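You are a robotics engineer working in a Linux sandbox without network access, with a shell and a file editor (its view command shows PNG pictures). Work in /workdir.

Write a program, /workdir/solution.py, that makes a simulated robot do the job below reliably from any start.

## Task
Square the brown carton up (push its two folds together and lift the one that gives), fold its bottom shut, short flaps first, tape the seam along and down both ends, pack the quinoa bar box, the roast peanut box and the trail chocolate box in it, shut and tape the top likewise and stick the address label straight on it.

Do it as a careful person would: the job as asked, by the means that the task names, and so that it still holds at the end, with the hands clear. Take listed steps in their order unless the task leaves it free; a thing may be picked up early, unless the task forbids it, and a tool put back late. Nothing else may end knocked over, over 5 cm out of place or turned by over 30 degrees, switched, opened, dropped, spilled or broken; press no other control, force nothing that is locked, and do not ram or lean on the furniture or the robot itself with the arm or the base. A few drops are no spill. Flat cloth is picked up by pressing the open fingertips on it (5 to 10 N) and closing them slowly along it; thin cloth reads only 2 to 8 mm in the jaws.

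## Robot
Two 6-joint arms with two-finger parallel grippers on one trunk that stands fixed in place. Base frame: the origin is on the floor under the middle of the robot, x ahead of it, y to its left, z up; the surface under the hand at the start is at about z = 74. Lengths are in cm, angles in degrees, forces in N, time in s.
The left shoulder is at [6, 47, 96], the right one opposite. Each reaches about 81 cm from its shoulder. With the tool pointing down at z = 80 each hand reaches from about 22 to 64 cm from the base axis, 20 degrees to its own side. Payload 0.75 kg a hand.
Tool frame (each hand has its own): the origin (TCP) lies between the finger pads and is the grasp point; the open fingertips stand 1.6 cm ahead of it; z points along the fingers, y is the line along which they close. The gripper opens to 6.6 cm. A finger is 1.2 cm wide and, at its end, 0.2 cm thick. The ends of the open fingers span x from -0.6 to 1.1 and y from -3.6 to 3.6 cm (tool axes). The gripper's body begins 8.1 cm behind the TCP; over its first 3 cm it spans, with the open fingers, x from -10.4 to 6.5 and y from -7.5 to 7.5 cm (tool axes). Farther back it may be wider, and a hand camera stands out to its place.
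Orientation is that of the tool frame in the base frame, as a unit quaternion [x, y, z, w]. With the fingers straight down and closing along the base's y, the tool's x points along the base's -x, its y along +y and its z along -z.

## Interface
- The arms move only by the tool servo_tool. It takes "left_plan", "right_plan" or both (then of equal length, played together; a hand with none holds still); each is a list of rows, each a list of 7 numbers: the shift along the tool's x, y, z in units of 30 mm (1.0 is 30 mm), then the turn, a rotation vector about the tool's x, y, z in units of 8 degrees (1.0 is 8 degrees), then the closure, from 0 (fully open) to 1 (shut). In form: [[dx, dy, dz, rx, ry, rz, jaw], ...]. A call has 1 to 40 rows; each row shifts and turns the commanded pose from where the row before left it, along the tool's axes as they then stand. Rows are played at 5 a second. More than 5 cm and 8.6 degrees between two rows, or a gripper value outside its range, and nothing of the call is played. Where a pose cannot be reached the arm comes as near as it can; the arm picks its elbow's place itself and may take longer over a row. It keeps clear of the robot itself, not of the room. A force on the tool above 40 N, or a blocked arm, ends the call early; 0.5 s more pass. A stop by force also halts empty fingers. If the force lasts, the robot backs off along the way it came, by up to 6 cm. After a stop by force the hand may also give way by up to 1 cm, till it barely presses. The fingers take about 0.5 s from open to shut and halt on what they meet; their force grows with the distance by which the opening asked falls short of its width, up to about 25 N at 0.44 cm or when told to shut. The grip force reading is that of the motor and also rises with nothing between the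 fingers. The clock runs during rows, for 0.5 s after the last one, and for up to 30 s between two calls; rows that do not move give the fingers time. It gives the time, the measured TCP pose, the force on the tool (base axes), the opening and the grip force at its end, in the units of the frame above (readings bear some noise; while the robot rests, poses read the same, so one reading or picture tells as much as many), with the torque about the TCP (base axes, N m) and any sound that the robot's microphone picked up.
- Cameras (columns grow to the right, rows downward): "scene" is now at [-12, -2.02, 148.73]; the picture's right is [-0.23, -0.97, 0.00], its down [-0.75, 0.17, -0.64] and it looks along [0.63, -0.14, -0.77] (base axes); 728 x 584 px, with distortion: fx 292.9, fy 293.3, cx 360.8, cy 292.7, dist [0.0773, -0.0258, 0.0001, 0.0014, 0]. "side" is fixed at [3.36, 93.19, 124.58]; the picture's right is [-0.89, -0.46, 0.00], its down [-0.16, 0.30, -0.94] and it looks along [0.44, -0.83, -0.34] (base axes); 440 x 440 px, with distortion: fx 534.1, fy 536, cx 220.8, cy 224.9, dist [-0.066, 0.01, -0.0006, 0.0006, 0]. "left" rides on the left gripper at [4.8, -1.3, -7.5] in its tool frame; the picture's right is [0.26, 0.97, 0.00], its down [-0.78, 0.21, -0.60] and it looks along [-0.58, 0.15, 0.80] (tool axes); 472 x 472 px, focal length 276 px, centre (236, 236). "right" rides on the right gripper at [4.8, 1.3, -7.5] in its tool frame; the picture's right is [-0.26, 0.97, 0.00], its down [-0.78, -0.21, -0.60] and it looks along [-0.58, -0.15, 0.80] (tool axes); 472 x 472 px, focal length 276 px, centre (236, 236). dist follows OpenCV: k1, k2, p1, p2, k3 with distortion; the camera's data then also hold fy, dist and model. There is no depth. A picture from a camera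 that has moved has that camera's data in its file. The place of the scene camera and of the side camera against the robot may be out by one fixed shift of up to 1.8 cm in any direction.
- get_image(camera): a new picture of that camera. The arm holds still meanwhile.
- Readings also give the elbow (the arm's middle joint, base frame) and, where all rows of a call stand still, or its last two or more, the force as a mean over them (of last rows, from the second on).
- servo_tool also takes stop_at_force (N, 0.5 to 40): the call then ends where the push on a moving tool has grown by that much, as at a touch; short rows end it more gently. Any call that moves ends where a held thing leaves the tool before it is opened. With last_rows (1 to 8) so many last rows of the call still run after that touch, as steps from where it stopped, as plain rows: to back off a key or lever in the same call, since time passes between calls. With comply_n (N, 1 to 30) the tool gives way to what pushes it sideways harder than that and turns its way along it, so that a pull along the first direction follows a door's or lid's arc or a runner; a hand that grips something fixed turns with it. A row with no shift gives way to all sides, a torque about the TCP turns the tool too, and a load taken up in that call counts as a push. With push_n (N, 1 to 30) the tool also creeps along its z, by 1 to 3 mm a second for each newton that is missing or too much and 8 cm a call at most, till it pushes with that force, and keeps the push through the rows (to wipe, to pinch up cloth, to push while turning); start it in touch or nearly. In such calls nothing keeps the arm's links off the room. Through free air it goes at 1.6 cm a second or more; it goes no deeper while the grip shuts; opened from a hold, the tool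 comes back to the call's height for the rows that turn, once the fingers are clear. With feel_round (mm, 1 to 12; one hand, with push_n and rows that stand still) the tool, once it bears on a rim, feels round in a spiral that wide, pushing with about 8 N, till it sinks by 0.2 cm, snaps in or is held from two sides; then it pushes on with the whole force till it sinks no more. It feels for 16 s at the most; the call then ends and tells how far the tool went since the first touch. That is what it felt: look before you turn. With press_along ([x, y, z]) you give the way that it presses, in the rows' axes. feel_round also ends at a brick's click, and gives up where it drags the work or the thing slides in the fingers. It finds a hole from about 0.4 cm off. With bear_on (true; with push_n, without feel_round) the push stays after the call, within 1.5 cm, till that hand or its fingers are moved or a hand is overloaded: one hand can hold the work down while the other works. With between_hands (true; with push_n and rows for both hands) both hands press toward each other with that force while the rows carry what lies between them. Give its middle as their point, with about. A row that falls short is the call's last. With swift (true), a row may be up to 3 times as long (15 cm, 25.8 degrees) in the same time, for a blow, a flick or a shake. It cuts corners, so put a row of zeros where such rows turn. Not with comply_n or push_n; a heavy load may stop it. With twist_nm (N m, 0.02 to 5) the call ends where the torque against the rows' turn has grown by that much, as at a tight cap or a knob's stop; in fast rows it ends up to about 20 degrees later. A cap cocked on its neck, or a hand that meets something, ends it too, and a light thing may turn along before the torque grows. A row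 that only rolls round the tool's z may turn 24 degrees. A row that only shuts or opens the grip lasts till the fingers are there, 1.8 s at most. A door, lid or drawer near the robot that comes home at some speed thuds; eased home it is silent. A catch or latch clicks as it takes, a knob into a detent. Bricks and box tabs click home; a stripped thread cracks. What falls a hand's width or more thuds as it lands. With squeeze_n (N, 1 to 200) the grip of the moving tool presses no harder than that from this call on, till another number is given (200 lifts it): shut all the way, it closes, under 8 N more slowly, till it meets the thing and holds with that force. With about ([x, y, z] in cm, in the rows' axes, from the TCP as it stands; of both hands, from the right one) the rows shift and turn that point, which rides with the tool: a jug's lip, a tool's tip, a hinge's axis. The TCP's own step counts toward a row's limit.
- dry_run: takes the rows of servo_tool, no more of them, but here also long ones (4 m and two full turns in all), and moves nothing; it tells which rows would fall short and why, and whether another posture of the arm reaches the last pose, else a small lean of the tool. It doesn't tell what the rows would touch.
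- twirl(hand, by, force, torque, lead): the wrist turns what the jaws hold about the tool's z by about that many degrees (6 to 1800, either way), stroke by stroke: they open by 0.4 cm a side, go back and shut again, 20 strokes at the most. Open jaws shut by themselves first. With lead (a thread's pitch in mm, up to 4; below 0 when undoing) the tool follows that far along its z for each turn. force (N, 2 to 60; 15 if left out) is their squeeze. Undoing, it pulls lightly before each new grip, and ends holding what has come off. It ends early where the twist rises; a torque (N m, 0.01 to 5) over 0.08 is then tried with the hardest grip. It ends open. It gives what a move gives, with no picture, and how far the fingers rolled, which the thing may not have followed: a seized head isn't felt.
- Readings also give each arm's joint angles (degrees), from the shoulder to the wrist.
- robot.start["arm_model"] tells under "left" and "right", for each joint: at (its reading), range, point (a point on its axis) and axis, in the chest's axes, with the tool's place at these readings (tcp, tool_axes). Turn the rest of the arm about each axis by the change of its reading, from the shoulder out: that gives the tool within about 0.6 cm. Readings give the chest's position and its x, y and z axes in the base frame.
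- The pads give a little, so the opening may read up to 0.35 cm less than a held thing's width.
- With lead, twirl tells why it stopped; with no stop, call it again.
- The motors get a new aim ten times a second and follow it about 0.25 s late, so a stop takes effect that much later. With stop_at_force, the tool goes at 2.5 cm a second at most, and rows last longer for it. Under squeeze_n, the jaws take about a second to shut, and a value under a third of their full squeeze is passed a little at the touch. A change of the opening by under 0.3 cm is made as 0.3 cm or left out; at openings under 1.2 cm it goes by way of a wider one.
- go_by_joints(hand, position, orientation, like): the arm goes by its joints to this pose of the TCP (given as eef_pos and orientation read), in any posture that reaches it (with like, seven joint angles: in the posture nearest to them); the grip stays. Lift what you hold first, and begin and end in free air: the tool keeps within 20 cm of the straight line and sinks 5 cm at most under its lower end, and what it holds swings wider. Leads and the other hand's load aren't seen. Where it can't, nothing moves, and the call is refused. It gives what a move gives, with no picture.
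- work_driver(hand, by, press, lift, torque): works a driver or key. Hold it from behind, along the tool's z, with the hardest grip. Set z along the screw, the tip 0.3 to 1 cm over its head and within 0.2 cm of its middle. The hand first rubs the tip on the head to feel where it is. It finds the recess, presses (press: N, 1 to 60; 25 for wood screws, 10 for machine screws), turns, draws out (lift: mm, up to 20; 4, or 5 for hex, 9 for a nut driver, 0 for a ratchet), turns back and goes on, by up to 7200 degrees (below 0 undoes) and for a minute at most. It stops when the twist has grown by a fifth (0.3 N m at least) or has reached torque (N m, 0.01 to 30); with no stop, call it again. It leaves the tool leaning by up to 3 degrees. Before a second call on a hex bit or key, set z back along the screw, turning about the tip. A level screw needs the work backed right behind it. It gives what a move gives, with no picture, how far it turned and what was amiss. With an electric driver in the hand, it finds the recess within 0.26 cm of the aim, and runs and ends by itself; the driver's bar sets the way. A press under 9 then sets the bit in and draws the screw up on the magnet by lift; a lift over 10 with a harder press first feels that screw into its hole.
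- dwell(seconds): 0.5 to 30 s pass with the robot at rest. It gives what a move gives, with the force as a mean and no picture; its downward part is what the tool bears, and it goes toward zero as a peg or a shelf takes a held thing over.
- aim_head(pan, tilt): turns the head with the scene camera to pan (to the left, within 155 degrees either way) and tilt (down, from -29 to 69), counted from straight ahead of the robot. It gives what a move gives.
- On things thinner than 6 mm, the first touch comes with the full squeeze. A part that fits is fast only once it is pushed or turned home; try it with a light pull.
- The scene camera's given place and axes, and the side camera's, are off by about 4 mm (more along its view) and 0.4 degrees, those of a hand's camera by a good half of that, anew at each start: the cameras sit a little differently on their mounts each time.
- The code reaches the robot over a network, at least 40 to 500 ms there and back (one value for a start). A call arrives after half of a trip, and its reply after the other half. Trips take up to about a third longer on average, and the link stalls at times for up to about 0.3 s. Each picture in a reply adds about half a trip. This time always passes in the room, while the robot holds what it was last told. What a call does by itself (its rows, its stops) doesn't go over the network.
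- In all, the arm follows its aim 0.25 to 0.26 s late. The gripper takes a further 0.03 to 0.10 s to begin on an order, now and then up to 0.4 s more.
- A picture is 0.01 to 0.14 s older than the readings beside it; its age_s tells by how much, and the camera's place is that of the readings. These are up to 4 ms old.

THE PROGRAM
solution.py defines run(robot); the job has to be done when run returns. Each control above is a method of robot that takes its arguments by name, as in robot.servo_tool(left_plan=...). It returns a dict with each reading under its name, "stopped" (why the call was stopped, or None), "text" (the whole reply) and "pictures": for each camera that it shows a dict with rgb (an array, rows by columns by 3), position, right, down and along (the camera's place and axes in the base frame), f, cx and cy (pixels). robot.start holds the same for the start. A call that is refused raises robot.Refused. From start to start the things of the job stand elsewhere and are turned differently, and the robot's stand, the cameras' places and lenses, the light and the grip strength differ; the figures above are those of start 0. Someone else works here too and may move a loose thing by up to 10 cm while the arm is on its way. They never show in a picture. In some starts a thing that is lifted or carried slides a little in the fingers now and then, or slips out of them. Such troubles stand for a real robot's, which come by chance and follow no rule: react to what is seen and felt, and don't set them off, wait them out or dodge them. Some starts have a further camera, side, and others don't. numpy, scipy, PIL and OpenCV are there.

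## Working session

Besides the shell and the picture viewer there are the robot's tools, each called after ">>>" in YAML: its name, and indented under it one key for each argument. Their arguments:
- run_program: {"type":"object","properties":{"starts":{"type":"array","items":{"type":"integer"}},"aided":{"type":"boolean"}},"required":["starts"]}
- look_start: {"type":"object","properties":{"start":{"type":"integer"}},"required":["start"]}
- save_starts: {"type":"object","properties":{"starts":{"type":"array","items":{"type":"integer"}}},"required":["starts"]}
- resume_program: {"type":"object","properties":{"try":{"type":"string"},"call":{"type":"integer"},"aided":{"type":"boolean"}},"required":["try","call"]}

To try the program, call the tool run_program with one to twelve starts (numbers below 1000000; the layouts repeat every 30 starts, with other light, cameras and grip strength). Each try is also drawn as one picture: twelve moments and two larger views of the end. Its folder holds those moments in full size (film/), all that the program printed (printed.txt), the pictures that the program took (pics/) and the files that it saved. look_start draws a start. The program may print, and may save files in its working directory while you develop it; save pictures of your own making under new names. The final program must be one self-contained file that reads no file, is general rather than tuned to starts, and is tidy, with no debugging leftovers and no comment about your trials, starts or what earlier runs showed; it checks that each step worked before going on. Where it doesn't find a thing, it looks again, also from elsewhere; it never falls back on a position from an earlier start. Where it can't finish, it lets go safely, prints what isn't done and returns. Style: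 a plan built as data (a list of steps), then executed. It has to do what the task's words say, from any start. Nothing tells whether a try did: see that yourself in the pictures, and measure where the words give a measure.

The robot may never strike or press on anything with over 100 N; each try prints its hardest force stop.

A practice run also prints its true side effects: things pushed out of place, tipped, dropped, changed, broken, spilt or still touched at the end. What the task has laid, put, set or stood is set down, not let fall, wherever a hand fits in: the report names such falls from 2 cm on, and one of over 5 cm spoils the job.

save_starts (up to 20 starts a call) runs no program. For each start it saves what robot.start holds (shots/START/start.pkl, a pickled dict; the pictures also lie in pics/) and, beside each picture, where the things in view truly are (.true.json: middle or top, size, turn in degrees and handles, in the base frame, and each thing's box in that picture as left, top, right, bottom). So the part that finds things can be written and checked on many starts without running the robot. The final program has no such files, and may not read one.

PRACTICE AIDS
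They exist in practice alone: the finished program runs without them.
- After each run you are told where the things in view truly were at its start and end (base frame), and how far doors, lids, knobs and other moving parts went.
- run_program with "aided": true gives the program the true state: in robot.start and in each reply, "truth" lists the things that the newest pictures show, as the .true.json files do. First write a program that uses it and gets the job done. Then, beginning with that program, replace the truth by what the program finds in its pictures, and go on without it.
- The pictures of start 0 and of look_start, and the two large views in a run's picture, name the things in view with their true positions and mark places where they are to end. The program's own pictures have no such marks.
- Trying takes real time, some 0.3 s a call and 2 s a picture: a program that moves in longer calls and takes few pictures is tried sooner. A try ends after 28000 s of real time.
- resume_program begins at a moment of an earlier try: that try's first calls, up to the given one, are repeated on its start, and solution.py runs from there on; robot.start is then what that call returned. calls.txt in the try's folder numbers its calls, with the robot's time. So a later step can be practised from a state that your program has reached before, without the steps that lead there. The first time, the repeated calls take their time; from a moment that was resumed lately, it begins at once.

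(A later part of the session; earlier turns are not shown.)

>>> run_program:
  starts: [600,607,633,637,611,612,613,614,615,618,619,620]
  aided: true

```text
start 600: the program ran to its end; ended at 1192 s after 419 calls; force stops 4, the hardest at 48 N; side effects: none; picture: runs/118_start600/film.png
truly, at the start (base frame, cm): brown carton middle [43.7, -30.6, 74.2], turned -99.0 degrees; quinoa bar box middle [35.8, -8.7, 75.9], turned -24.0 degrees; brown carton inside top [39.3, -29.9, 81.8], turned -99.0 degrees; roast peanut box middle [36.1, 1.1, 76.0], turned 1.0 degrees; trail chocolate box middle [47.6, -3.7, 75.5], turned -84.0 degrees; address label middle [59.8, -2.3, 81.5], turned -124.0 degrees; brown carton back bottom flap middle [32.7, -44.0, 75.1], turned to 0.0 degrees (shut 90.0, open 0.0); brown carton front bottom flap middle [35.0, -29.2, 74.2], turned to 0.0 degrees (shut 90.0, open 0.0); brown carton left bottom flap middle [35.9, -25.8, 74.8], turned to 0.0 degrees (shut 90.0, open 0.0); brown carton back wall middle [41.4, -45.4, 75.1], turned to 178.0 degrees (shut 90.0, open 0.0); brown carton right bottom flap middle [32.5, -47.5, 74.4], turned to -0.0 degrees (shut 90.0, open 0.0); brown carton left wall middle [44.3, -27.1, 74.8], turned to 2.0 degrees (shut 90.0, open 0.0); brown carton back top flap middle [50.2, -46.7, 75.1], turned to 0.0 degrees (shut 90.0, open 0.0); brown carton front top flap middle [52.5, -31.9, 74.2], turned to 0.0 degrees (shut 90.0, open 0.0); brown carton left top flap middle [52.7, -28.4, 74.8], turned to 0.0 degrees (shut 90.0, open 0.0)
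truly, at the end (base frame, cm): brown carton middle [37.6, 7.9, 79.2], turned -3.0 degrees; quinoa bar box middle [36.3, -2.0, 76.6], turned -8.0 degrees; brown carton inside top [37.1, 0.2, 74.8], turned -3.0 degrees; roast peanut box middle [32.3, 13.6, 76.0], turned -92.0 degrees; trail chocolate box middle [51.8, 19.6, 75.5], turned -90.0 degrees; address label middle [59.8, -2.3, 81.5], turned -124.0 degrees; red tape gun middle [53.6, -70.9, 76.9], turned -10.0 degrees; brown carton front top flap middle [37.7, 10.2, 87.3], turned to -38.1 degrees (shut 90.0, open 0.0)
truly, parts that move: brown carton back bottom flap turns from 90 (shut) to 0 (open) degrees: 0 at the start, -23 to 90.5 on the way, 90.2 at the end; brown carton front bottom flap turns from 90 (shut) to 0 (open) degrees: 0 at the start, -19.7 to 90.6 on the way, 90.2 at the end; brown carton left bottom flap turns from 90 (shut) to 0 (open) degrees: 0 at the start, 0 to 151.6 on the way, 89.9 at the end; brown carton back wall turns from 90 (shut) to 0 (open) degrees: 178 at the start, 45 to 178 on the way, 91.4 at the end; brown carton right bottom flap turns from 90 (shut) to 0 (open) degrees: -0 at the start, -0 to 150.9 on the way, 89.9 at the end; brown carton left wall turns from 90 (shut) to 0 (open) degrees: 2 at the start, 2 to 135 on the way, 88.6 at the end; brown carton back top flap turns from 90 (shut) to 0 (open) degrees: 0 at the start, -71.3 to 4.7 on the way, -40.3 at the end; brown carton front top flap turns from 90 (shut) to 0 (open) degrees: 0 at the start, -72.9 to 2.6 on the way, -38.1 at the end
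#345 17 pack TROUBLE the move was stopped: stopped in row 6 (left hand): the force on the tool passed its limit at 43 N (the readings are from after the stop); the command
#371 17 pack TROUBLE the move was stopped: stopped in row 6 (left hand): the force on the tool passed its limit at 40 N (the readings are from after the stop); the command
#396 17 pack TROUBLE the move was stopped: stopped in row 6 (left hand): the force on the tool passed its limit at 46 N (the readings are from after the stop); the command
#413 17 pack TROUBLE the move was stopped: stopped in row 28 (left hand): the force on the tool passed its limit at 48 N (the readings are from after the stop); the comman
GAVE UP pack the roast peanut box the move was stopped: stopped in row 28 (left hand): the force on the tool passed its limit at 48 N (the readings are from after the stop); the commanded pose is now the measured one
end at call 419 17 pack

start 607: the program ran to its end; ended at 1512 s after 543 calls; force stops 0; side effects: none; picture: runs/118_start607/film.png
truly, at the start (base frame, cm): brown carton middle [48.3, -17.0, 74.2], turned -77.0 degrees; quinoa bar box middle [39.9, 2.4, 75.9], turned -1.0 degrees; brown carton inside top [43.9, -18.0, 81.8], turned -77.0 degrees; roast peanut box middle [40.9, 11.2, 76.0], turned 28.0 degrees; trail chocolate box middle [53.7, 6.4, 75.5], turned -91.0 degrees; address label middle [65.1, 8.6, 81.5], turned -127.0 degrees; brown carton left bottom flap middle [39.2, -15.5, 74.8], turned to 0.0 degrees (shut 90.0, open 0.0); brown carton front bottom flap middle [39.6, -19.0, 74.2], turned to 0.0 degrees (shut 90.0, open 0.0); brown carton left wall middle [47.5, -13.6, 74.8], turned to 2.0 degrees (shut 90.0, open 0.0);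 brown carton back bottom flap middle [42.9, -33.6, 75.1], turned to 0.0 degrees (shut 90.0, open 0.0); brown carton right bottom flap middle [44.0, -36.9, 74.4], turned to -0.0 degrees (shut 90.0, open 0.0); brown carton back wall middle [51.5, -31.7, 75.1], turned to 178.0 degrees (shut 90.0, open 0.0); brown carton left top flap middle [55.8, -11.7, 74.8], turned to 0.0 degrees (shut 90.0, open 0.0); label feeder middle [67.2, 7.0, 77.7], turned -127.0 degrees; brown carton front top flap middle [56.9, -15.1, 74.2], turned to 0.0 degrees (shut 90.0, open 0.0); brown carton right wall middle [52.3, -35.1, 74.4], turned to 2.0 degrees (shut 90.0, open 0.0)
truly, at the end (base frame, cm): quinoa bar box middle [39.9, -14.8, 76.6], turned -43.0 degrees; brown carton inside top [41.7, -12.2, 74.8], turned -43.0 degrees; roast peanut box middle [43.5, -10.3, 76.5], turned -41.0 degrees; trail chocolate box middle [41.4, -13.3, 80.1], turned -133.0 degrees; address label middle [43.8, -10.1, 84.5], turned -133.0 degrees; red tape gun middle [56.6, -49.4, 76.9], turned 15.0 degrees
truly, parts that move: brown carton left bottom flap turns from 90 (shut) to 0 (open) degrees: 0 at the start, 0 to 151.7 on the way, 89.7 at the end; brown carton front bottom flap turns from 90 (shut) to 0 (open) degrees: 0 at the start, -20.2 to 90.4 on the way, 90 at the end; brown carton left wall turns from 90 (shut) to 0 (open) degrees: 2 at the start, 2 to 135 on the way, 88 at the end; brown carton back bottom flap turns from 90 (shut) to 0 (open) degrees: 0 at the start, -23 to 90.4 on the way, 90 at the end; brown carton right bottom flap turns from 90 (shut) to 0 (open) degrees: -0 at the start, -0 to 151.3 on the way, 89.7 at the end; brown carton back wall turns from 90 (shut) to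 0 (open) degrees: 178 at the start, 45 to 178 on the way, 92 at the end; brown carton left top flap turns from 90 (shut) to 0 (open) degrees: 0 at the start, 0 to 151 on the way, 91.9 at the end; brown carton front top flap turns from 90 (shut) to 0 (open) degrees: 0 at the start, -56.9 to 90.5 on the way, 90.4 at the end
end at call 543 26 stick_label

start 633: the program ran to its end; ended at 2296 s after 827 calls; force stops 0; side effects: none; picture: runs/118_start633/film.png
truly, at the start (base frame, cm): brown carton middle [51.4, -16.3, 74.2], turned -88.0 degrees; quinoa bar box middle [41.2, 2.2, 75.9], turned -38.0 degrees; brown carton inside top [46.9, -16.4, 81.8], turned -88.0 degrees; roast peanut box middle [41.7, 12.8, 76.0], turned -13.0 degrees; trail chocolate box middle [53.0, 5.4, 75.5], turned -83.0 degrees; address label middle [62.7, 4.5, 81.5], turned -84.0 degrees; brown carton front bottom flap middle [42.5, -16.5, 74.2], turned to 0.0 degrees (shut 90.0, open 0.0); brown carton left bottom flap middle [42.8, -13.0, 74.8], turned to 0.0 degrees (shut 90.0, open 0.0); brown carton back bottom flap middle [43.0, -31.5, 75.1], turned to 0.0 degrees (shut 90.0, open 0.0); brown carton left wall middle [51.3, -12.8, 74.8], turned to 2.0 degrees (shut 90.0, open 0.0); brown carton right bottom flap middle [43.5, -35.0, 74.4], turned to -0.0 degrees (shut 90.0, open 0.0); brown carton back wall middle [51.9, -31.2, 75.1], turned to 178.0 degrees (shut 90.0, open 0.0); brown carton left top flap middle [59.8, -12.5, 74.8], turned to 0.0 degrees (shut 90.0, open 0.0); brown carton front top flap middle [60.3, -16.0, 74.2], turned to 0.0 degrees (shut 90.0, open 0.0); brown carton back top flap middle [60.7, -31.0, 75.1], turned to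 0.0 degrees (shut 90.0, open 0.0); label feeder middle [65.3, 4.8, 77.7], turned -84.0 degrees
truly, at the end (base frame, cm): brown carton middle [47.5, -6.4, 79.2], turned -43.0 degrees; quinoa bar box middle [40.1, -14.7, 76.6], turned -43.0 degrees; brown carton inside top [42.3, -12.0, 74.8], turned -43.0 degrees; roast peanut box middle [44.5, -10.2, 76.5], turned -42.0 degrees; trail chocolate box middle [41.7, -13.1, 80.1], turned -132.0 degrees; address label middle [44.3, -9.9, 84.5], turned -131.0 degrees; red tape gun middle [52.2, -49.4, 76.9], turned 17.0 degrees
truly, parts that move: brown carton front bottom flap turns from 90 (shut) to 0 (open) degrees: 0 at the start, -18.2 to 90.4 on the way, 90 at the end; brown carton left bottom flap turns from 90 (shut) to 0 (open) degrees: 0 at the start, 0 to 151.5 on the way, 89.7 at the end; brown carton back bottom flap turns from 90 (shut) to 0 (open) degrees: 0 at the start, -19.4 to 90.4 on the way, 90 at the end; brown carton left wall turns from 90 (shut) to 0 (open) degrees: 2 at the start, 2 to 135 on the way, 87.5 at the end; brown carton right bottom flap turns from 90 (shut) to 0 (open) degrees: -0 at the start, -0 to 151.1 on the way, 89.7 at the end; brown carton back wall turns from 90 (shut) to 0 (open) degrees: 178 at the start, 45 to 178 on the way, 92.5 at the end; brown carton left top flap turns from 90 (shut) to 0 (open) degrees: 0 at the start, 0 to 150.8 on the way, 91.2 at the end; brown carton front top flap turns from 90 (shut) to 0 (open) degrees: 0 at the start, -53.1 to 90.4 on the way, 90.3 at the end
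#303 13 check_tape TROUBLE the move was stopped: stopped in row 19 (right hand): the held thing left the tool; the commanded pose is now the measured one
#333 13 check_tape TROUBLE the tape has gaps
#432 13 check_tape TROUBLE the tape has gaps
#736 25 check_tape TROUBLE the tape has gaps
end at call 827 26 stick_label

start 637: the program ran to its end; ended at 1602 s after 531 calls; force stops 0; side effects: none; picture: runs/118_start637/film.png
truly, at the start (base frame, cm): brown carton middle [48.3, -17.0, 74.2], turned -77.0 degrees; quinoa bar box middle [39.9, 2.4, 75.9], turned -1.0 degrees; brown carton inside top [43.9, -18.0, 81.8], turned -77.0 degrees; roast peanut box middle [40.9, 11.2, 76.0], turned 28.0 degrees; trail chocolate box middle [53.7, 6.4, 75.5], turned -91.0 degrees; address label middle [65.1, 8.6, 81.5], turned -127.0 degrees; brown carton left bottom flap middle [39.2, -15.5, 74.8], turned to 0.0 degrees (shut 90.0, open 0.0); brown carton front bottom flap middle [39.6, -19.0, 74.2], turned to 0.0 degrees (shut 90.0, open 0.0); brown carton left wall middle [47.5, -13.6, 74.8], turned to 2.0 degrees (shut 90.0, open 0.0); brown carton back bottom flap middle [42.9, -33.6, 75.1], turned to 0.0 degrees (shut 90.0, open 0.0); brown carton left top flap middle [55.8, -11.7, 74.8], turned to 0.0 degrees (shut 90.0, open 0.0); brown carton back wall middle [51.5, -31.7, 75.1], turned to 178.0 degrees (shut 90.0, open 0.0); brown carton right bottom flap middle [44.0, -36.9, 74.4], turned to -0.0 degrees (shut 90.0, open 0.0); brown carton front top flap middle [56.9, -15.1, 74.2], turned to 0.0 degrees (shut 90.0, open 0.0); label feeder middle [67.2, 7.0, 77.7], turned -127.0 degrees; brown carton back top flap middle [60.2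, -29.7, 75.1], turned to 0.0 degrees (shut 90.0, open 0.0)
truly, at the end (base frame, cm): brown carton middle [47.0, -6.7, 79.2], turned -43.0 degrees; quinoa bar box middle [39.5, -15.1, 76.6], turned -43.0 degrees; brown carton inside top [41.8, -12.3, 74.8], turned -43.0 degrees; roast peanut box middle [43.7, -10.5, 76.7], turned -42.0 degrees; trail chocolate box middle [41.2, -13.7, 80.2], turned -133.0 degrees; address label middle [43.9, -10.1, 84.5], turned -133.0 degrees; red tape gun middle [56.8, -49.2, 76.9], turned 16.0 degrees
truly, parts that move: brown carton left bottom flap turns from 90 (shut) to 0 (open) degrees: 0 at the start, 0 to 151.7 on the way, 89.7 at the end; brown carton front bottom flap turns from 90 (shut) to 0 (open) degrees: 0 at the start, -21 to 90.4 on the way, 90 at the end; brown carton left wall turns from 90 (shut) to 0 (open) degrees: 2 at the start, 2 to 135 on the way, 87.7 at the end; brown carton back bottom flap turns from 90 (shut) to 0 (open) degrees: 0 at the start, -21.4 to 90.4 on the way, 90 at the end; brown carton left top flap turns from 90 (shut) to 0 (open) degrees: 0 at the start, 0 to 150.9 on the way, 91.4 at the end; brown carton back wall turns from 90 (shut) to 0 (open) degrees: 178 at the start, 45 to 178 on the way, 92.3 at the end; brown carton right bottom flap turns from 90 (shut) to 0 (open) degrees: -0 at the start, -0 to 151.1 on the way, 89.7 at the end; brown carton front top flap turns from 90 (shut) to 0 (open) degrees: 0 at the start, -55.9 to 90.4 on the way, 90.3 at the end
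end at call 531 26 stick_label

start 611: the program ran to its end; ended at 1740 s after 572 calls; force stops 0; side effects: none; picture: runs/118_start611/film.png
truly, at the start (base frame, cm): quinoa bar box middle [41.9, 0.1, 75.9], turned -12.0 degrees; brown carton inside top [44.9, -20.2, 81.8], turned -77.0 degrees; roast peanut box middle [41.8, 12.0, 76.0], turned 17.0 degrees; trail chocolate box middle [52.9, 5.3, 75.5], turned -85.0 degrees; address label middle [61.7, 5.7, 81.5], turned -101.0 degrees; brown carton back bottom flap middle [44.0, -35.8, 75.1], turned to 0.0 degrees (shut 90.0, open 0.0); brown carton right bottom flap middle [45.2, -39.1, 74.4], turned to -0.0 degrees (shut 90.0, open 0.0); brown carton back wall middle [52.6, -33.7, 75.1], turned to 178.0 degrees (shut 90.0, open 0.0); brown carton right wall middle [53.4, -37.2, 74.4], turned to 2.0 degrees (shut 90.0, open 0.0); brown carton front bottom flap middle [40.6, -21.2, 74.2], turned to 0.0 degrees (shut 90.0, open 0.0); brown carton left bottom flap middle [40.1, -17.7, 74.8], turned to 0.0 degrees (shut 90.0, open 0.0); brown carton left wall middle [48.4, -15.7, 74.8], turned to 2.0 degrees (shut 90.0, open 0.0); brown carton back top flap middle [61.3, -31.7, 75.1], turned to 0.0 degrees (shut 90.0, open 0.0); brown carton right top flap middle [61.7, -35.2, 74.4], turned to -0.0 degrees (shut 90.0, open 0.0); brown carton front top flap middle [57.9, -17.1, 74.2], turned to 0.0 degrees (shut 90.0, open 0.0); brown carton left top flap middle [56.7, -13.8, 74.8], turned to 0.0 degrees (shut 90.0, open 0.0)
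truly, at the end (base frame, cm): quinoa bar box middle [40.1, -14.6, 76.6], turned -43.0 degrees; brown carton inside top [41.9, -12.0, 74.8], turned -42.0 degrees; roast peanut box middle [43.9, -10.1, 76.7], turned -40.0 degrees; trail chocolate box middle [41.5, -13.4, 80.1], turned -130.0 degrees; address label middle [44.1, -9.7, 84.5], turned -128.0 degrees; red tape gun middle [56.9, -56.4, 76.9], turned 7.0 degrees
truly, parts that move: brown carton back bottom flap turns from 90 (shut) to 0 (open) degrees: 0 at the start, -21.7 to 90.4 on the way, 90 at the end; brown carton right bottom flap turns from 90 (shut) to 0 (open) degrees: -0 at the start, -0 to 151.1 on the way, 89.7 at the end; brown carton back wall turns from 90 (shut) to 0 (open) degrees: 178 at the start, 45 to 178 on the way, 92.4 at the end; brown carton right wall turns from 90 (shut) to 0 (open) degrees: 2 at the start, 2 to 135 on the way, 87.6 at the end; brown carton front bottom flap turns from 90 (shut) to 0 (open) degrees: 0 at the start, -21.3 to 90.4 on the way, 90 at the end; brown carton left bottom flap turns from 90 (shut) to 0 (open) degrees: 0 at the start, 0 to 151.2 on the way, 89.7 at the end; brown carton left wall turns from 90 (shut) to 0 (open) degrees: 2 at the start, 2 to 135 on the way, 87.6 at the end; brown carton back top flap turns from 90 (shut) to 0 (open) degrees: 0 at the start, -71.4 to 90.4 on the way, 90.2 at the end
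#353 18 pack TROUBLE the move was stopped: stopped in row 4 (left hand): the held thing left the tool; the commanded pose is now the measured one
end at call 572 26 stick_label

start 612: the program ran to its end; ended at 1544 s after 548 calls; force stops 0; side effects: none; picture: runs/118_start612/film.png
truly, at the start (base frame, cm): brown carton middle [46.9, -16.9, 74.2], turned -71.0 degrees; quinoa bar box middle [42.8, 3.5, 75.9], turned 1.0 degrees; brown carton inside top [42.7, -18.3, 81.8], turned -71.0 degrees; roast peanut box middle [41.4, 11.0, 76.0], turned 5.0 degrees; trail chocolate box middle [54.2, 5.3, 75.5], turned -76.0 degrees; address label middle [64.1, 6.0, 81.5], turned -82.0 degrees; brown carton left bottom flap middle [37.8, -16.3, 74.8], turned to 0.0 degrees (shut 90.0, open 0.0); brown carton front bottom flap middle [38.5, -19.7, 74.2], turned to 0.0 degrees (shut 90.0, open 0.0); brown carton back bottom flap middle [43.4, -33.9, 75.1], turned to 0.0 degrees (shut 90.0, open 0.0); brown carton left wall middle [45.8, -13.5, 74.8], turned to 2.0 degrees (shut 90.0, open 0.0); brown carton right bottom flap middle [44.9, -37.1, 74.4], turned to -0.0 degrees (shut 90.0, open 0.0); brown carton back wall middle [51.8, -31.1, 75.1], turned to 178.0 degrees (shut 90.0, open 0.0); brown carton right wall middle [52.9, -34.4, 74.4], turned to 2.0 degrees (shut 90.0, open 0.0); brown carton left top flap middle [53.9, -10.8, 74.8], turned to 0.0 degrees (shut 90.0, open 0.0); brown carton front top flap middle [55.4, -14.0, 74.2], turned to 0.0 degrees (shut 90.0, open 0.0); brown carton back top flap middle [60.2, -28.2, 75.1], turned to 0.0 degrees (shut 90.0, open 0.0)
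truly, at the end (base frame, cm): quinoa bar box middle [39.4, -14.7, 76.6], turned -42.0 degrees; brown carton inside top [41.8, -12.2, 74.8], turned -42.0 degrees; roast peanut box middle [43.7, -10.2, 76.5], turned -40.0 degrees; trail chocolate box middle [41.7, -13.4, 80.1], turned -132.0 degrees; address label middle [44.3, -9.8, 84.5], turned -130.0 degrees; red tape gun middle [63.2, -60.2, 76.9], turned 4.0 degrees
truly, parts that move: brown carton left bottom flap turns from 90 (shut) to 0 (open) degrees: 0 at the start, 0 to 151.5 on the way, 89.7 at the end; brown carton front bottom flap turns from 90 (shut) to 0 (open) degrees: 0 at the start, -20.3 to 90.4 on the way, 90 at the end; brown carton back bottom flap turns from 90 (shut) to 0 (open) degrees: 0 at the start, -19.3 to 90.4 on the way, 90 at the end; brown carton left wall turns from 90 (shut) to 0 (open) degrees: 2 at the start, 2 to 135 on the way, 87.5 at the end; brown carton right bottom flap turns from 90 (shut) to 0 (open) degrees: -0 at the start, -0 to 150.9 on the way, 89.7 at the end; brown carton back wall turns from 90 (shut) to 0 (open) degrees: 178 at the start, 45 to 178 on the way, 92.5 at the end; brown carton right wall turns from 90 (shut) to 0 (open) degrees: 2 at the start, 2 to 135 on the way, 87.5 at the end; brown carton left top flap turns from 90 (shut) to 0 (open) degrees: 0 at the start, 0 to 150.4 on the way, 90.9 at the end
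end at call 548 26 stick_label

start 613: the program ran to its end; ended at 1601 s after 551 calls; force stops 0; side effects: none; picture: runs/118_start613/film.png
truly, at the start (base frame, cm): quinoa bar box middle [42.0, -6.9, 75.9], turned -5.0 degrees; brown carton inside top [47.3, -31.1, 81.8], turned -115.0 degrees; roast peanut box middle [40.8, 2.9, 76.0], turned 5.0 degrees; trail chocolate box middle [52.7, -3.8, 75.5], turned -94.0 degrees; address label middle [60.9, -5.0, 81.5], turned -89.0 degrees; brown carton front bottom flap middle [43.3, -29.2, 74.2], turned to 0.0 degrees (shut 90.0, open 0.0); brown carton left bottom flap middle [45.2, -26.2, 74.8], turned to 0.0 degrees (shut 90.0, open 0.0); brown carton back bottom flap middle [36.9, -42.8, 75.1], turned to 0.0 degrees (shut 90.0, open 0.0); brown carton left wall middle [52.8, -29.8, 74.8], turned to 2.0 degrees (shut 90.0, open 0.0); brown carton back wall middle [45.0, -46.6, 75.1], turned to 178.0 degrees (shut 90.0, open 0.0); brown carton front top flap middle [59.4, -36.8, 74.2], turned to 0.0 degrees (shut 90.0, open 0.0); brown carton left top flap middle [60.5, -33.5, 74.8], turned to 0.0 degrees (shut 90.0, open 0.0); brown carton back top flap middle [53.0, -50.4, 75.1], turned to 0.0 degrees (shut 90.0, open 0.0); label feeder middle [63.5, -5.0, 77.7], turned -89.0 degrees
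truly, at the end (base frame, cm): quinoa bar box middle [39.6, -14.2, 76.6], turned -43.0 degrees; brown carton inside top [41.9, -11.6, 74.8], turned -42.0 degrees; roast peanut box middle [43.5, -9.9, 76.5], turned -41.0 degrees; trail chocolate box middle [41.7, -12.8, 80.1], turned -132.0 degrees; address label middle [44.0, -9.2, 84.5], turned -132.0 degrees
truly, parts that move: brown carton front bottom flap turns from 90 (shut) to 0 (open) degrees: 0 at the start, -21.7 to 90.4 on the way, 90 at the end; brown carton left bottom flap turns from 90 (shut) to 0 (open) degrees: 0 at the start, 0 to 151.5 on the way, 89.7 at the end; brown carton back bottom flap turns from 90 (shut) to 0 (open) degrees: 0 at the start, -21.9 to 90.4 on the way, 90 at the end; brown carton left wall turns from 90 (shut) to 0 (open) degrees: 2 at the start, 2 to 135 on the way, 87.9 at the end; brown carton back wall turns from 90 (shut) to 0 (open) degrees: 178 at the start, 45 to 178 on the way, 92.1 at the end; brown carton front top flap turns from 90 (shut) to 0 (open) degrees: 0 at the start, -57.4 to 90.5 on the way, 90.4 at the end; brown carton left top flap turns from 90 (shut) to 0 (open) degrees: 0 at the start, 0 to 150.4 on the way, 92.3 at the end; brown carton back top flap turns from 90 (shut) to 0 (open) degrees: 0 at the start, -70.4 to 90.4 on the way, 90.2 at the end
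end at call 551 26 stick_label

start 614: the program ran to its end; ended at 1508 s after 543 calls; force stops 0; side effects: none; picture: runs/118_start614/film.png
truly, at the start (base frame, cm): brown carton middle [46.2, -15.7, 74.2], turned -94.0 degrees; quinoa bar box middle [39.5, 0.9, 75.9], turned -10.0 degrees; brown carton inside top [41.8, -15.4, 81.8], turned -94.0 degrees; roast peanut box middle [41.4, 10.1, 76.0], turned -7.0 degrees; trail chocolate box middle [52.6, 5.7, 75.5], turned -97.0 degrees; address label middle [60.6, 7.7, 81.5], turned -89.0 degrees; brown carton front bottom flap middle [37.4, -15.1, 74.2], turned to 0.0 degrees (shut 90.0, open 0.0); brown carton left bottom flap middle [38.0, -11.6, 74.8], turned to 0.0 degrees (shut 90.0, open 0.0); brown carton back bottom flap middle [36.3, -30.1, 75.1], turned to 0.0 degrees (shut 90.0, open 0.0); brown carton left wall middle [46.4, -12.2, 74.8], turned to 2.0 degrees (shut 90.0, open 0.0); brown carton back wall middle [45.2, -30.7, 75.1], turned to 178.0 degrees (shut 90.0, open 0.0); brown carton left top flap middle [54.9, -12.8, 74.8], turned to 0.0 degrees (shut 90.0, open 0.0); brown carton front top flap middle [55.1, -16.3, 74.2], turned to 0.0 degrees (shut 90.0, open 0.0); brown carton back top flap middle [54.1, -31.3, 75.1], turned to 0.0 degrees (shut 90.0, open 0.0); label feeder middle [63.2, 7.7, 77.7], turned -89.0 degrees
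truly, at the end (base frame, cm): brown carton middle [47.4, -6.8, 79.2], turned -43.0 degrees; quinoa bar box middle [40.5, -15.1, 76.6], turned -42.0 degrees; brown carton inside top [42.2, -12.5, 74.8], turned -43.0 degrees; roast peanut box middle [44.2, -11.0, 76.5], turned -42.0 degrees; trail chocolate box middle [41.4, -13.9, 80.1], turned -132.0 degrees; address label middle [44.5, -10.0, 84.5], turned -132.0 degrees; red tape gun middle [57.1, -54.5, 76.9], turned 23.0 degrees
truly, parts that move: brown carton front bottom flap turns from 90 (shut) to 0 (open) degrees: 0 at the start, -19.5 to 90.4 on the way, 90 at the end; brown carton left bottom flap turns from 90 (shut) to 0 (open) degrees: 0 at the start, 0 to 151.7 on the way, 89.7 at the end; brown carton back bottom flap turns from 90 (shut) to 0 (open) degrees: 0 at the start, -21.4 to 90.4 on the way, 90 at the end; brown carton left wall turns from 90 (shut) to 0 (open) degrees: 2 at the start, 2 to 135 on the way, 88 at the end; brown carton back wall turns from 90 (shut) to 0 (open) degrees: 178 at the start, 45 to 178 on the way, 92 at the end; brown carton left top flap turns from 90 (shut) to 0 (open) degrees: 0 at the start, 0 to 151.5 on the way, 91.6 at the end; brown carton front top flap turns from 90 (shut) to 0 (open) degrees: 0 at the start, -57.3 to 90.4 on the way, 90.3 at the end; brown carton back top flap turns from 90 (shut) to 0 (open) degrees: 0 at the start, -71.3 to 90.4 on the way, 90.3 at the end
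end at call 543 26 stick_label

start 615: the program ran to its end; ended at 1568 s after 532 calls; force stops 0; side effects: none; picture: runs/118_start615/film.png
truly, at the start (base frame, cm): brown carton middle [47.9, -19.3, 74.2], turned -83.0 degrees; quinoa bar box middle [42.7, 3.3, 75.9], turned -16.0 degrees; brown carton inside top [43.5, -19.8, 81.8], turned -83.0 degrees; roast peanut box middle [41.4, 11.8, 76.0], turned 8.0 degrees; trail chocolate box middle [53.2, 6.2, 75.5], turned -73.0 degrees; address label middle [62.7, 6.5, 81.5], turned -84.0 degrees; brown carton left bottom flap middle [39.0, -16.9, 74.8], turned to 0.0 degrees (shut 90.0, open 0.0); brown carton front bottom flap middle [39.1, -20.4, 74.2], turned to 0.0 degrees (shut 90.0, open 0.0); brown carton left wall middle [47.5, -15.8, 74.8], turned to 2.0 degrees (shut 90.0, open 0.0); brown carton back bottom flap middle [41.0, -35.3, 75.1], turned to 0.0 degrees (shut 90.0, open 0.0); brown carton left top flap middle [55.9, -14.7, 74.8], turned to 0.0 degrees (shut 90.0, open 0.0); brown carton back wall middle [49.8, -34.1, 75.1], turned to 178.0 degrees (shut 90.0, open 0.0); brown carton front top flap middle [56.7, -18.1, 74.2], turned to 0.0 degrees (shut 90.0, open 0.0); brown carton right bottom flap middle [41.9, -38.7, 74.4], turned to -0.0 degrees (shut 90.0, open 0.0); brown carton right wall middle [50.3, -37.6, 74.4], turned to 2.0 degrees (shut 90.0, open 0.0); brown carton back top flap middle [58.6, -33.0, 75.1], turned to 0.0 degrees (shut 90.0, open 0.0)
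truly, at the end (base frame, cm): quinoa bar box middle [39.9, -15.8, 76.6], turned -44.0 degrees; brown carton inside top [41.9, -13.3, 74.8], turned -44.0 degrees; roast peanut box middle [44.0, -11.4, 76.5], turned -43.0 degrees; trail chocolate box middle [41.0, -14.4, 80.1], turned -134.0 degrees; address label middle [44.2, -11.1, 84.5], turned -133.0 degrees; red tape gun middle [55.6, -53.7, 76.9], turned 9.0 degrees
truly, parts that move: brown carton left bottom flap turns from 90 (shut) to 0 (open) degrees: 0 at the start, 0 to 151.3 on the way, 89.7 at the end; brown carton front bottom flap turns from 90 (shut) to 0 (open) degrees: 0 at the start, -21.5 to 90.6 on the way, 90 at the end; brown carton left wall turns from 90 (shut) to 0 (open) degrees: 2 at the start, 2 to 135 on the way, 89 at the end; brown carton back bottom flap turns from 90 (shut) to 0 (open) degrees: 0 at the start, -20.1 to 90.5 on the way, 90 at the end; brown carton left top flap turns from 90 (shut) to 0 (open) degrees: 0 at the start, 0 to 151.6 on the way, 92.6 at the end; brown carton back wall turns from 90 (shut) to 0 (open) degrees: 178 at the start, 45 to 178 on the way, 91 at the end; brown carton front top flap turns from 90 (shut) to 0 (open) degrees: 0 at the start, -56.4 to 90.5 on the way, 90.4 at the end; brown carton right bottom flap turns from 90 (shut) to 0 (open) degrees: -0 at the start, -0 to 151.4 on the way, 89.7 at the end
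end at call 532 26 stick_label

start 618: the program ran to its end; ended at 1595 s after 547 calls; force stops 0; side effects: roast peanut box was let fall 2 cm into its place; picture: runs/118_start618/film.png
truly, at the start (base frame, cm): brown carton middle [46.2, -19.1, 74.2], turned -94.0 degrees; quinoa bar box middle [34.8, -1.3, 75.9], turned -4.0 degrees; brown carton inside top [41.7, -18.8, 81.8], turned -94.0 degrees; roast peanut box middle [38.5, 5.7, 76.0], turned 1.0 degrees; trail chocolate box middle [49.2, 2.1, 75.5], turned -84.0 degrees; address label middle [57.3, 0.7, 81.5], turned -93.0 degrees; brown carton front bottom flap middle [37.3, -18.5, 74.2], turned to 0.0 degrees (shut 90.0, open 0.0); brown carton left bottom flap middle [38.0, -15.0, 74.8], turned to 0.0 degrees (shut 90.0, open 0.0); brown carton back bottom flap middle [36.3, -33.5, 75.1], turned to 0.0 degrees (shut 90.0, open 0.0); brown carton left wall middle [46.4, -15.6, 74.8], turned to 2.0 degrees (shut 90.0, open 0.0); brown carton back wall middle [45.1, -34.1, 75.1], turned to 178.0 degrees (shut 90.0, open 0.0); brown carton right bottom flap middle [36.4, -37.0, 74.4], turned to -0.0 degrees (shut 90.0, open 0.0); label feeder middle [59.9, 0.6, 77.7], turned -93.0 degrees; brown carton left top flap middle [54.9, -16.2, 74.8], turned to 0.0 degrees (shut 90.0, open 0.0); brown carton front top flap middle [55.0, -19.8, 74.2], turned to 0.0 degrees (shut 90.0, open 0.0); brown carton back top flap middle [54.0, -34.7, 75.1], turned to 0.0 degrees (shut 90.0, open 0.0)
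truly, at the end (base frame, cm): brown carton middle [42.5, -9.1, 79.2], turned -45.0 degrees; quinoa bar box middle [34.9, -17.1, 76.6], turned -45.0 degrees; brown carton inside top [37.0, -14.5, 74.8], turned -45.0 degrees; roast peanut box middle [38.7, -13.3, 76.5], turned -46.0 degrees; trail chocolate box middle [36.2, -16.0, 80.1], turned -134.0 degrees; address label middle [39.4, -12.4, 84.5], turned -134.0 degrees; red tape gun middle [49.0, -59.1, 76.9], turned 22.0 degrees
truly, parts that move: brown carton front bottom flap turns from 90 (shut) to 0 (open) degrees: 0 at the start, -16.5 to 90.4 on the way, 90 at the end; brown carton left bottom flap turns from 90 (shut) to 0 (open) degrees: 0 at the start, 0 to 151.4 on the way, 89.7 at the end; brown carton back bottom flap turns from 90 (shut) to 0 (open) degrees: 0 at the start, -19.2 to 90.5 on the way, 90 at the end; brown carton left wall turns from 90 (shut) to 0 (open) degrees: 2 at the start, 2 to 135 on the way, 88.4 at the end; brown carton back wall turns from 90 (shut) to 0 (open) degrees: 178 at the start, 45 to 178 on the way, 91.6 at the end; brown carton right bottom flap turns from 90 (shut) to 0 (open) degrees: -0 at the start, -0 to 152 on the way, 89.7 at the end; brown carton left top flap turns from 90 (shut) to 0 (open) degrees: 0 at the start, 0 to 151.9 on the way, 93.2 at the end; brown carton front top flap turns from 90 (shut) to 0 (open) degrees: 0 at the start, -54.3 to 90.5 on the way, 90.4 at the end
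end at call 547 26 stick_label

start 619: the program ran to its end; ended at 1730 s after 555 calls; force stops 0; side effects: none; picture: runs/118_start619/film.png
truly, at the start (base frame, cm): quinoa bar box middle [35.0, -13.4, 75.9], turned 7.0 degrees; brown carton inside top [38.9, -30.9, 81.8], turned -91.0 degrees; roast peanut box middle [36.0, -2.2, 76.0], turned -18.0 degrees; trail chocolate box middle [46.5, -10.0, 75.5], turned -94.0 degrees; address label middle [57.6, -8.5, 81.5], turned -70.0 degrees; brown carton back bottom flap middle [34.1, -45.8, 75.1], turned to 0.0 degrees (shut 90.0, open 0.0); brown carton front bottom flap middle [34.4, -30.8, 74.2], turned to 0.0 degrees (shut 90.0, open 0.0); brown carton left bottom flap middle [34.9, -27.3, 74.8], turned to 0.0 degrees (shut 90.0, open 0.0); brown carton right bottom flap middle [34.4, -49.3, 74.4], turned to -0.0 degrees (shut 90.0, open 0.0); brown carton back wall middle [43.0, -46.0, 75.1], turned to 178.0 degrees (shut 90.0, open 0.0); brown carton left wall middle [43.4, -27.5, 74.8], turned to 2.0 degrees (shut 90.0, open 0.0); brown carton right wall middle [42.9, -49.5, 74.4], turned to 2.0 degrees (shut 90.0, open 0.0); brown carton back top flap middle [51.9, -46.2, 75.1], turned to 0.0 degrees (shut 90.0, open 0.0); brown carton left top flap middle [51.9, -27.7, 74.8], turned to 0.0 degrees (shut 90.0, open 0.0); brown carton front top flap middle [52.2, -31.2, 74.2], turned to 0.0 degrees (shut 90.0, open 0.0); brown carton right top flap middle [51.4, -49.7, 74.4], turned to -0.0 degrees (shut 90.0, open 0.0)
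truly, at the end (base frame, cm): brown carton middle [38.4, -8.7, 79.2], turned -31.0 degrees; quinoa bar box middle [32.8, -18.4, 76.6], turned -30.0 degrees; brown carton inside top [34.5, -15.3, 74.8], turned -31.0 degrees; roast peanut box middle [35.8, -13.0, 76.5], turned -30.0 degrees; trail chocolate box middle [34.2, -16.5, 80.1], turned -122.0 degrees; address label middle [36.0, -12.7, 84.5], turned -121.0 degrees; red tape gun middle [57.5, -72.3, 76.9], turned 4.0 degrees
truly, parts that move: brown carton back bottom flap turns from 90 (shut) to 0 (open) degrees: 0 at the start, -22.4 to 90.6 on the way, 90 at the end; brown carton front bottom flap turns from 90 (shut) to 0 (open) degrees: 0 at the start, -19.8 to 90.7 on the way, 90 at the end; brown carton left bottom flap turns from 90 (shut) to 0 (open) degrees: 0 at the start, 0 to 151.8 on the way, 89.7 at the end; brown carton right bottom flap turns from 90 (shut) to 0 (open) degrees: -0 at the start, -0 to 150.9 on the way, 89.7 at the end; brown carton back wall turns from 90 (shut) to 0 (open) degrees: 178 at the start, 45 to 178 on the way, 91.1 at the end; brown carton left wall turns from 90 (shut) to 0 (open) degrees: 2 at the start, 2 to 135 on the way, 88.9 at the end; brown carton right wall turns from 90 (shut) to 0 (open) degrees: 2 at the start, 2 to 135 on the way, 88.9 at the end; brown carton back top flap turns from 90 (shut) to 0 (open) degrees: 0 at the start, -70.7 to 90.5 on the way, 90.3 at the end
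end at call 555 26 stick_label

start 620: the program ran to its end; ended at 1826 s after 572 calls; force stops 0; side effects: none; picture: runs/118_start620/film.png
truly, at the start (base frame, cm): brown carton middle [49.1, -16.8, 74.2], turned -102.0 degrees; quinoa bar box middle [40.8, 3.3, 75.9], turned -6.0 degrees; brown carton inside top [44.7, -15.9, 81.8], turned -102.0 degrees; roast peanut box middle [42.7, 11.3, 76.0], turned 10.0 degrees; trail chocolate box middle [51.2, 4.7, 75.5], turned -93.0 degrees; address label middle [60.7, 6.9, 81.5], turned -79.0 degrees; brown carton back bottom flap middle [37.3, -29.7, 75.1], turned to 0.0 degrees (shut 90.0, open 0.0); brown carton back wall middle [46.0, -31.5, 75.1], turned to 178.0 degrees (shut 90.0, open 0.0); brown carton front bottom flap middle [40.4, -15.0, 74.2], turned to 0.0 degrees (shut 90.0, open 0.0); brown carton right bottom flap middle [37.0, -33.2, 74.4], turned to -0.0 degrees (shut 90.0, open 0.0); brown carton left bottom flap middle [41.5, -11.7, 74.8], turned to 0.0 degrees (shut 90.0, open 0.0); brown carton left wall middle [49.8, -13.4, 74.8], turned to 2.0 degrees (shut 90.0, open 0.0); brown carton back top flap middle [54.7, -33.3, 75.1], turned to 0.0 degrees (shut 90.0, open 0.0); brown carton front top flap middle [57.8, -18.7, 74.2], turned to 0.0 degrees (shut 90.0, open 0.0); brown carton left top flap middle [58.1, -15.1, 74.8], turned to 0.0 degrees (shut 90.0, open 0.0); label feeder middle [63.2, 7.4, 77.7], turned -79.0 degrees
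truly, at the end (base frame, cm): brown carton middle [46.2, -6.8, 79.2], turned -43.0 degrees; quinoa bar box middle [38.8, -15.0, 76.6], turned -45.0 degrees; brown carton inside top [41.0, -12.4, 74.8], turned -43.0 degrees; roast peanut box middle [43.2, -10.6, 76.5], turned -44.0 degrees; trail chocolate box middle [40.4, -13.7, 80.1], turned -132.0 degrees; address label middle [43.4, -10.6, 84.5], turned -133.0 degrees
truly, parts that move: brown carton back bottom flap turns from 90 (shut) to 0 (open) degrees: 0 at the start, -21.1 to 90.4 on the way, 90 at the end; brown carton back wall turns from 90 (shut) to 0 (open) degrees: 178 at the start, 45 to 178 on the way, 92.6 at the end; brown carton front bottom flap turns from 90 (shut) to 0 (open) degrees: 0 at the start, -20.9 to 90.4 on the way, 90 at the end; brown carton right bottom flap turns from 90 (shut) to 0 (open) degrees: -0 at the start, -0 to 151.9 on the way, 89.7 at the end; brown carton left bottom flap turns from 90 (shut) to 0 (open) degrees: 0 at the start, 0 to 151.6 on the way, 89.7 at the end; brown carton left wall turns from 90 (shut) to 0 (open) degrees: 2 at the start, 2 to 135 on the way, 87.4 at the end; brown carton back top flap turns from 90 (shut) to 0 (open) degrees: 0 at the start, -70.9 to 90.4 on the way, 90.2 at the end; brown carton front top flap turns from 90 (shut) to 0 (open) degrees: 0 at the start, -56.1 to 90.4 on the way, 90.3 at the end
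#54 3 set_aside TROUBLE the move was stopped: stopped in row 5 (left hand): the held thing left the tool; the commanded pose is now the measured one
end at call 572 26 stick_label
```

```bash
cd /workdir; cat runs/118_start600/notes.txt | cut -c1-220 | sed -n 1,400p | grep -n -i -E "step|fail|stop|pack" | head -80; ls runs/118_start600 | head -30
```

```text
83:#320 -- 16 pack the quinoa bar box
84:#333 -- 17 pack the roast peanut box
86:#345 TROUBLE the move was stopped: stopped in row 6 (left hand): the force on the tool passed its limit at 43 N (the readings are from after the stop); the commanded pose is now the measured one [('take_box', 'self.slide
89:#371 TROUBLE the move was stopped: stopped in row 6 (left hand): the force on the tool passed its limit at 40 N (the readings are from after the stop); the commanded pose is now the measured one [('take_box', 'self.slide
92:#396 TROUBLE the move was stopped: stopped in row 6 (left hand): the force on the tool passed its limit at 46 N (the readings are from after the stop); the commanded pose is now the measured one [('take_box', 'self.slide
94:#413 TROUBLE the move was stopped: stopped in row 28 (left hand): the force on the tool passed its limit at 48 N (the readings are from after the stop); the commanded pose is now the measured one [('take_box', 'self.slid
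003s.png
005l.png
006r.png
008l.png
009r.png
011l.png
012r.png
014l.png
015r.png
017l.png
018r.png
020l.png
021r.png
023l.png
024r.png
026l.png
027r.png
029s.png
030s.png
031s.png
032s.png
033s.png
034s.png
035s.png
036s.png
038l.png
047s.png
048s.png
050l.png
059s.png
```

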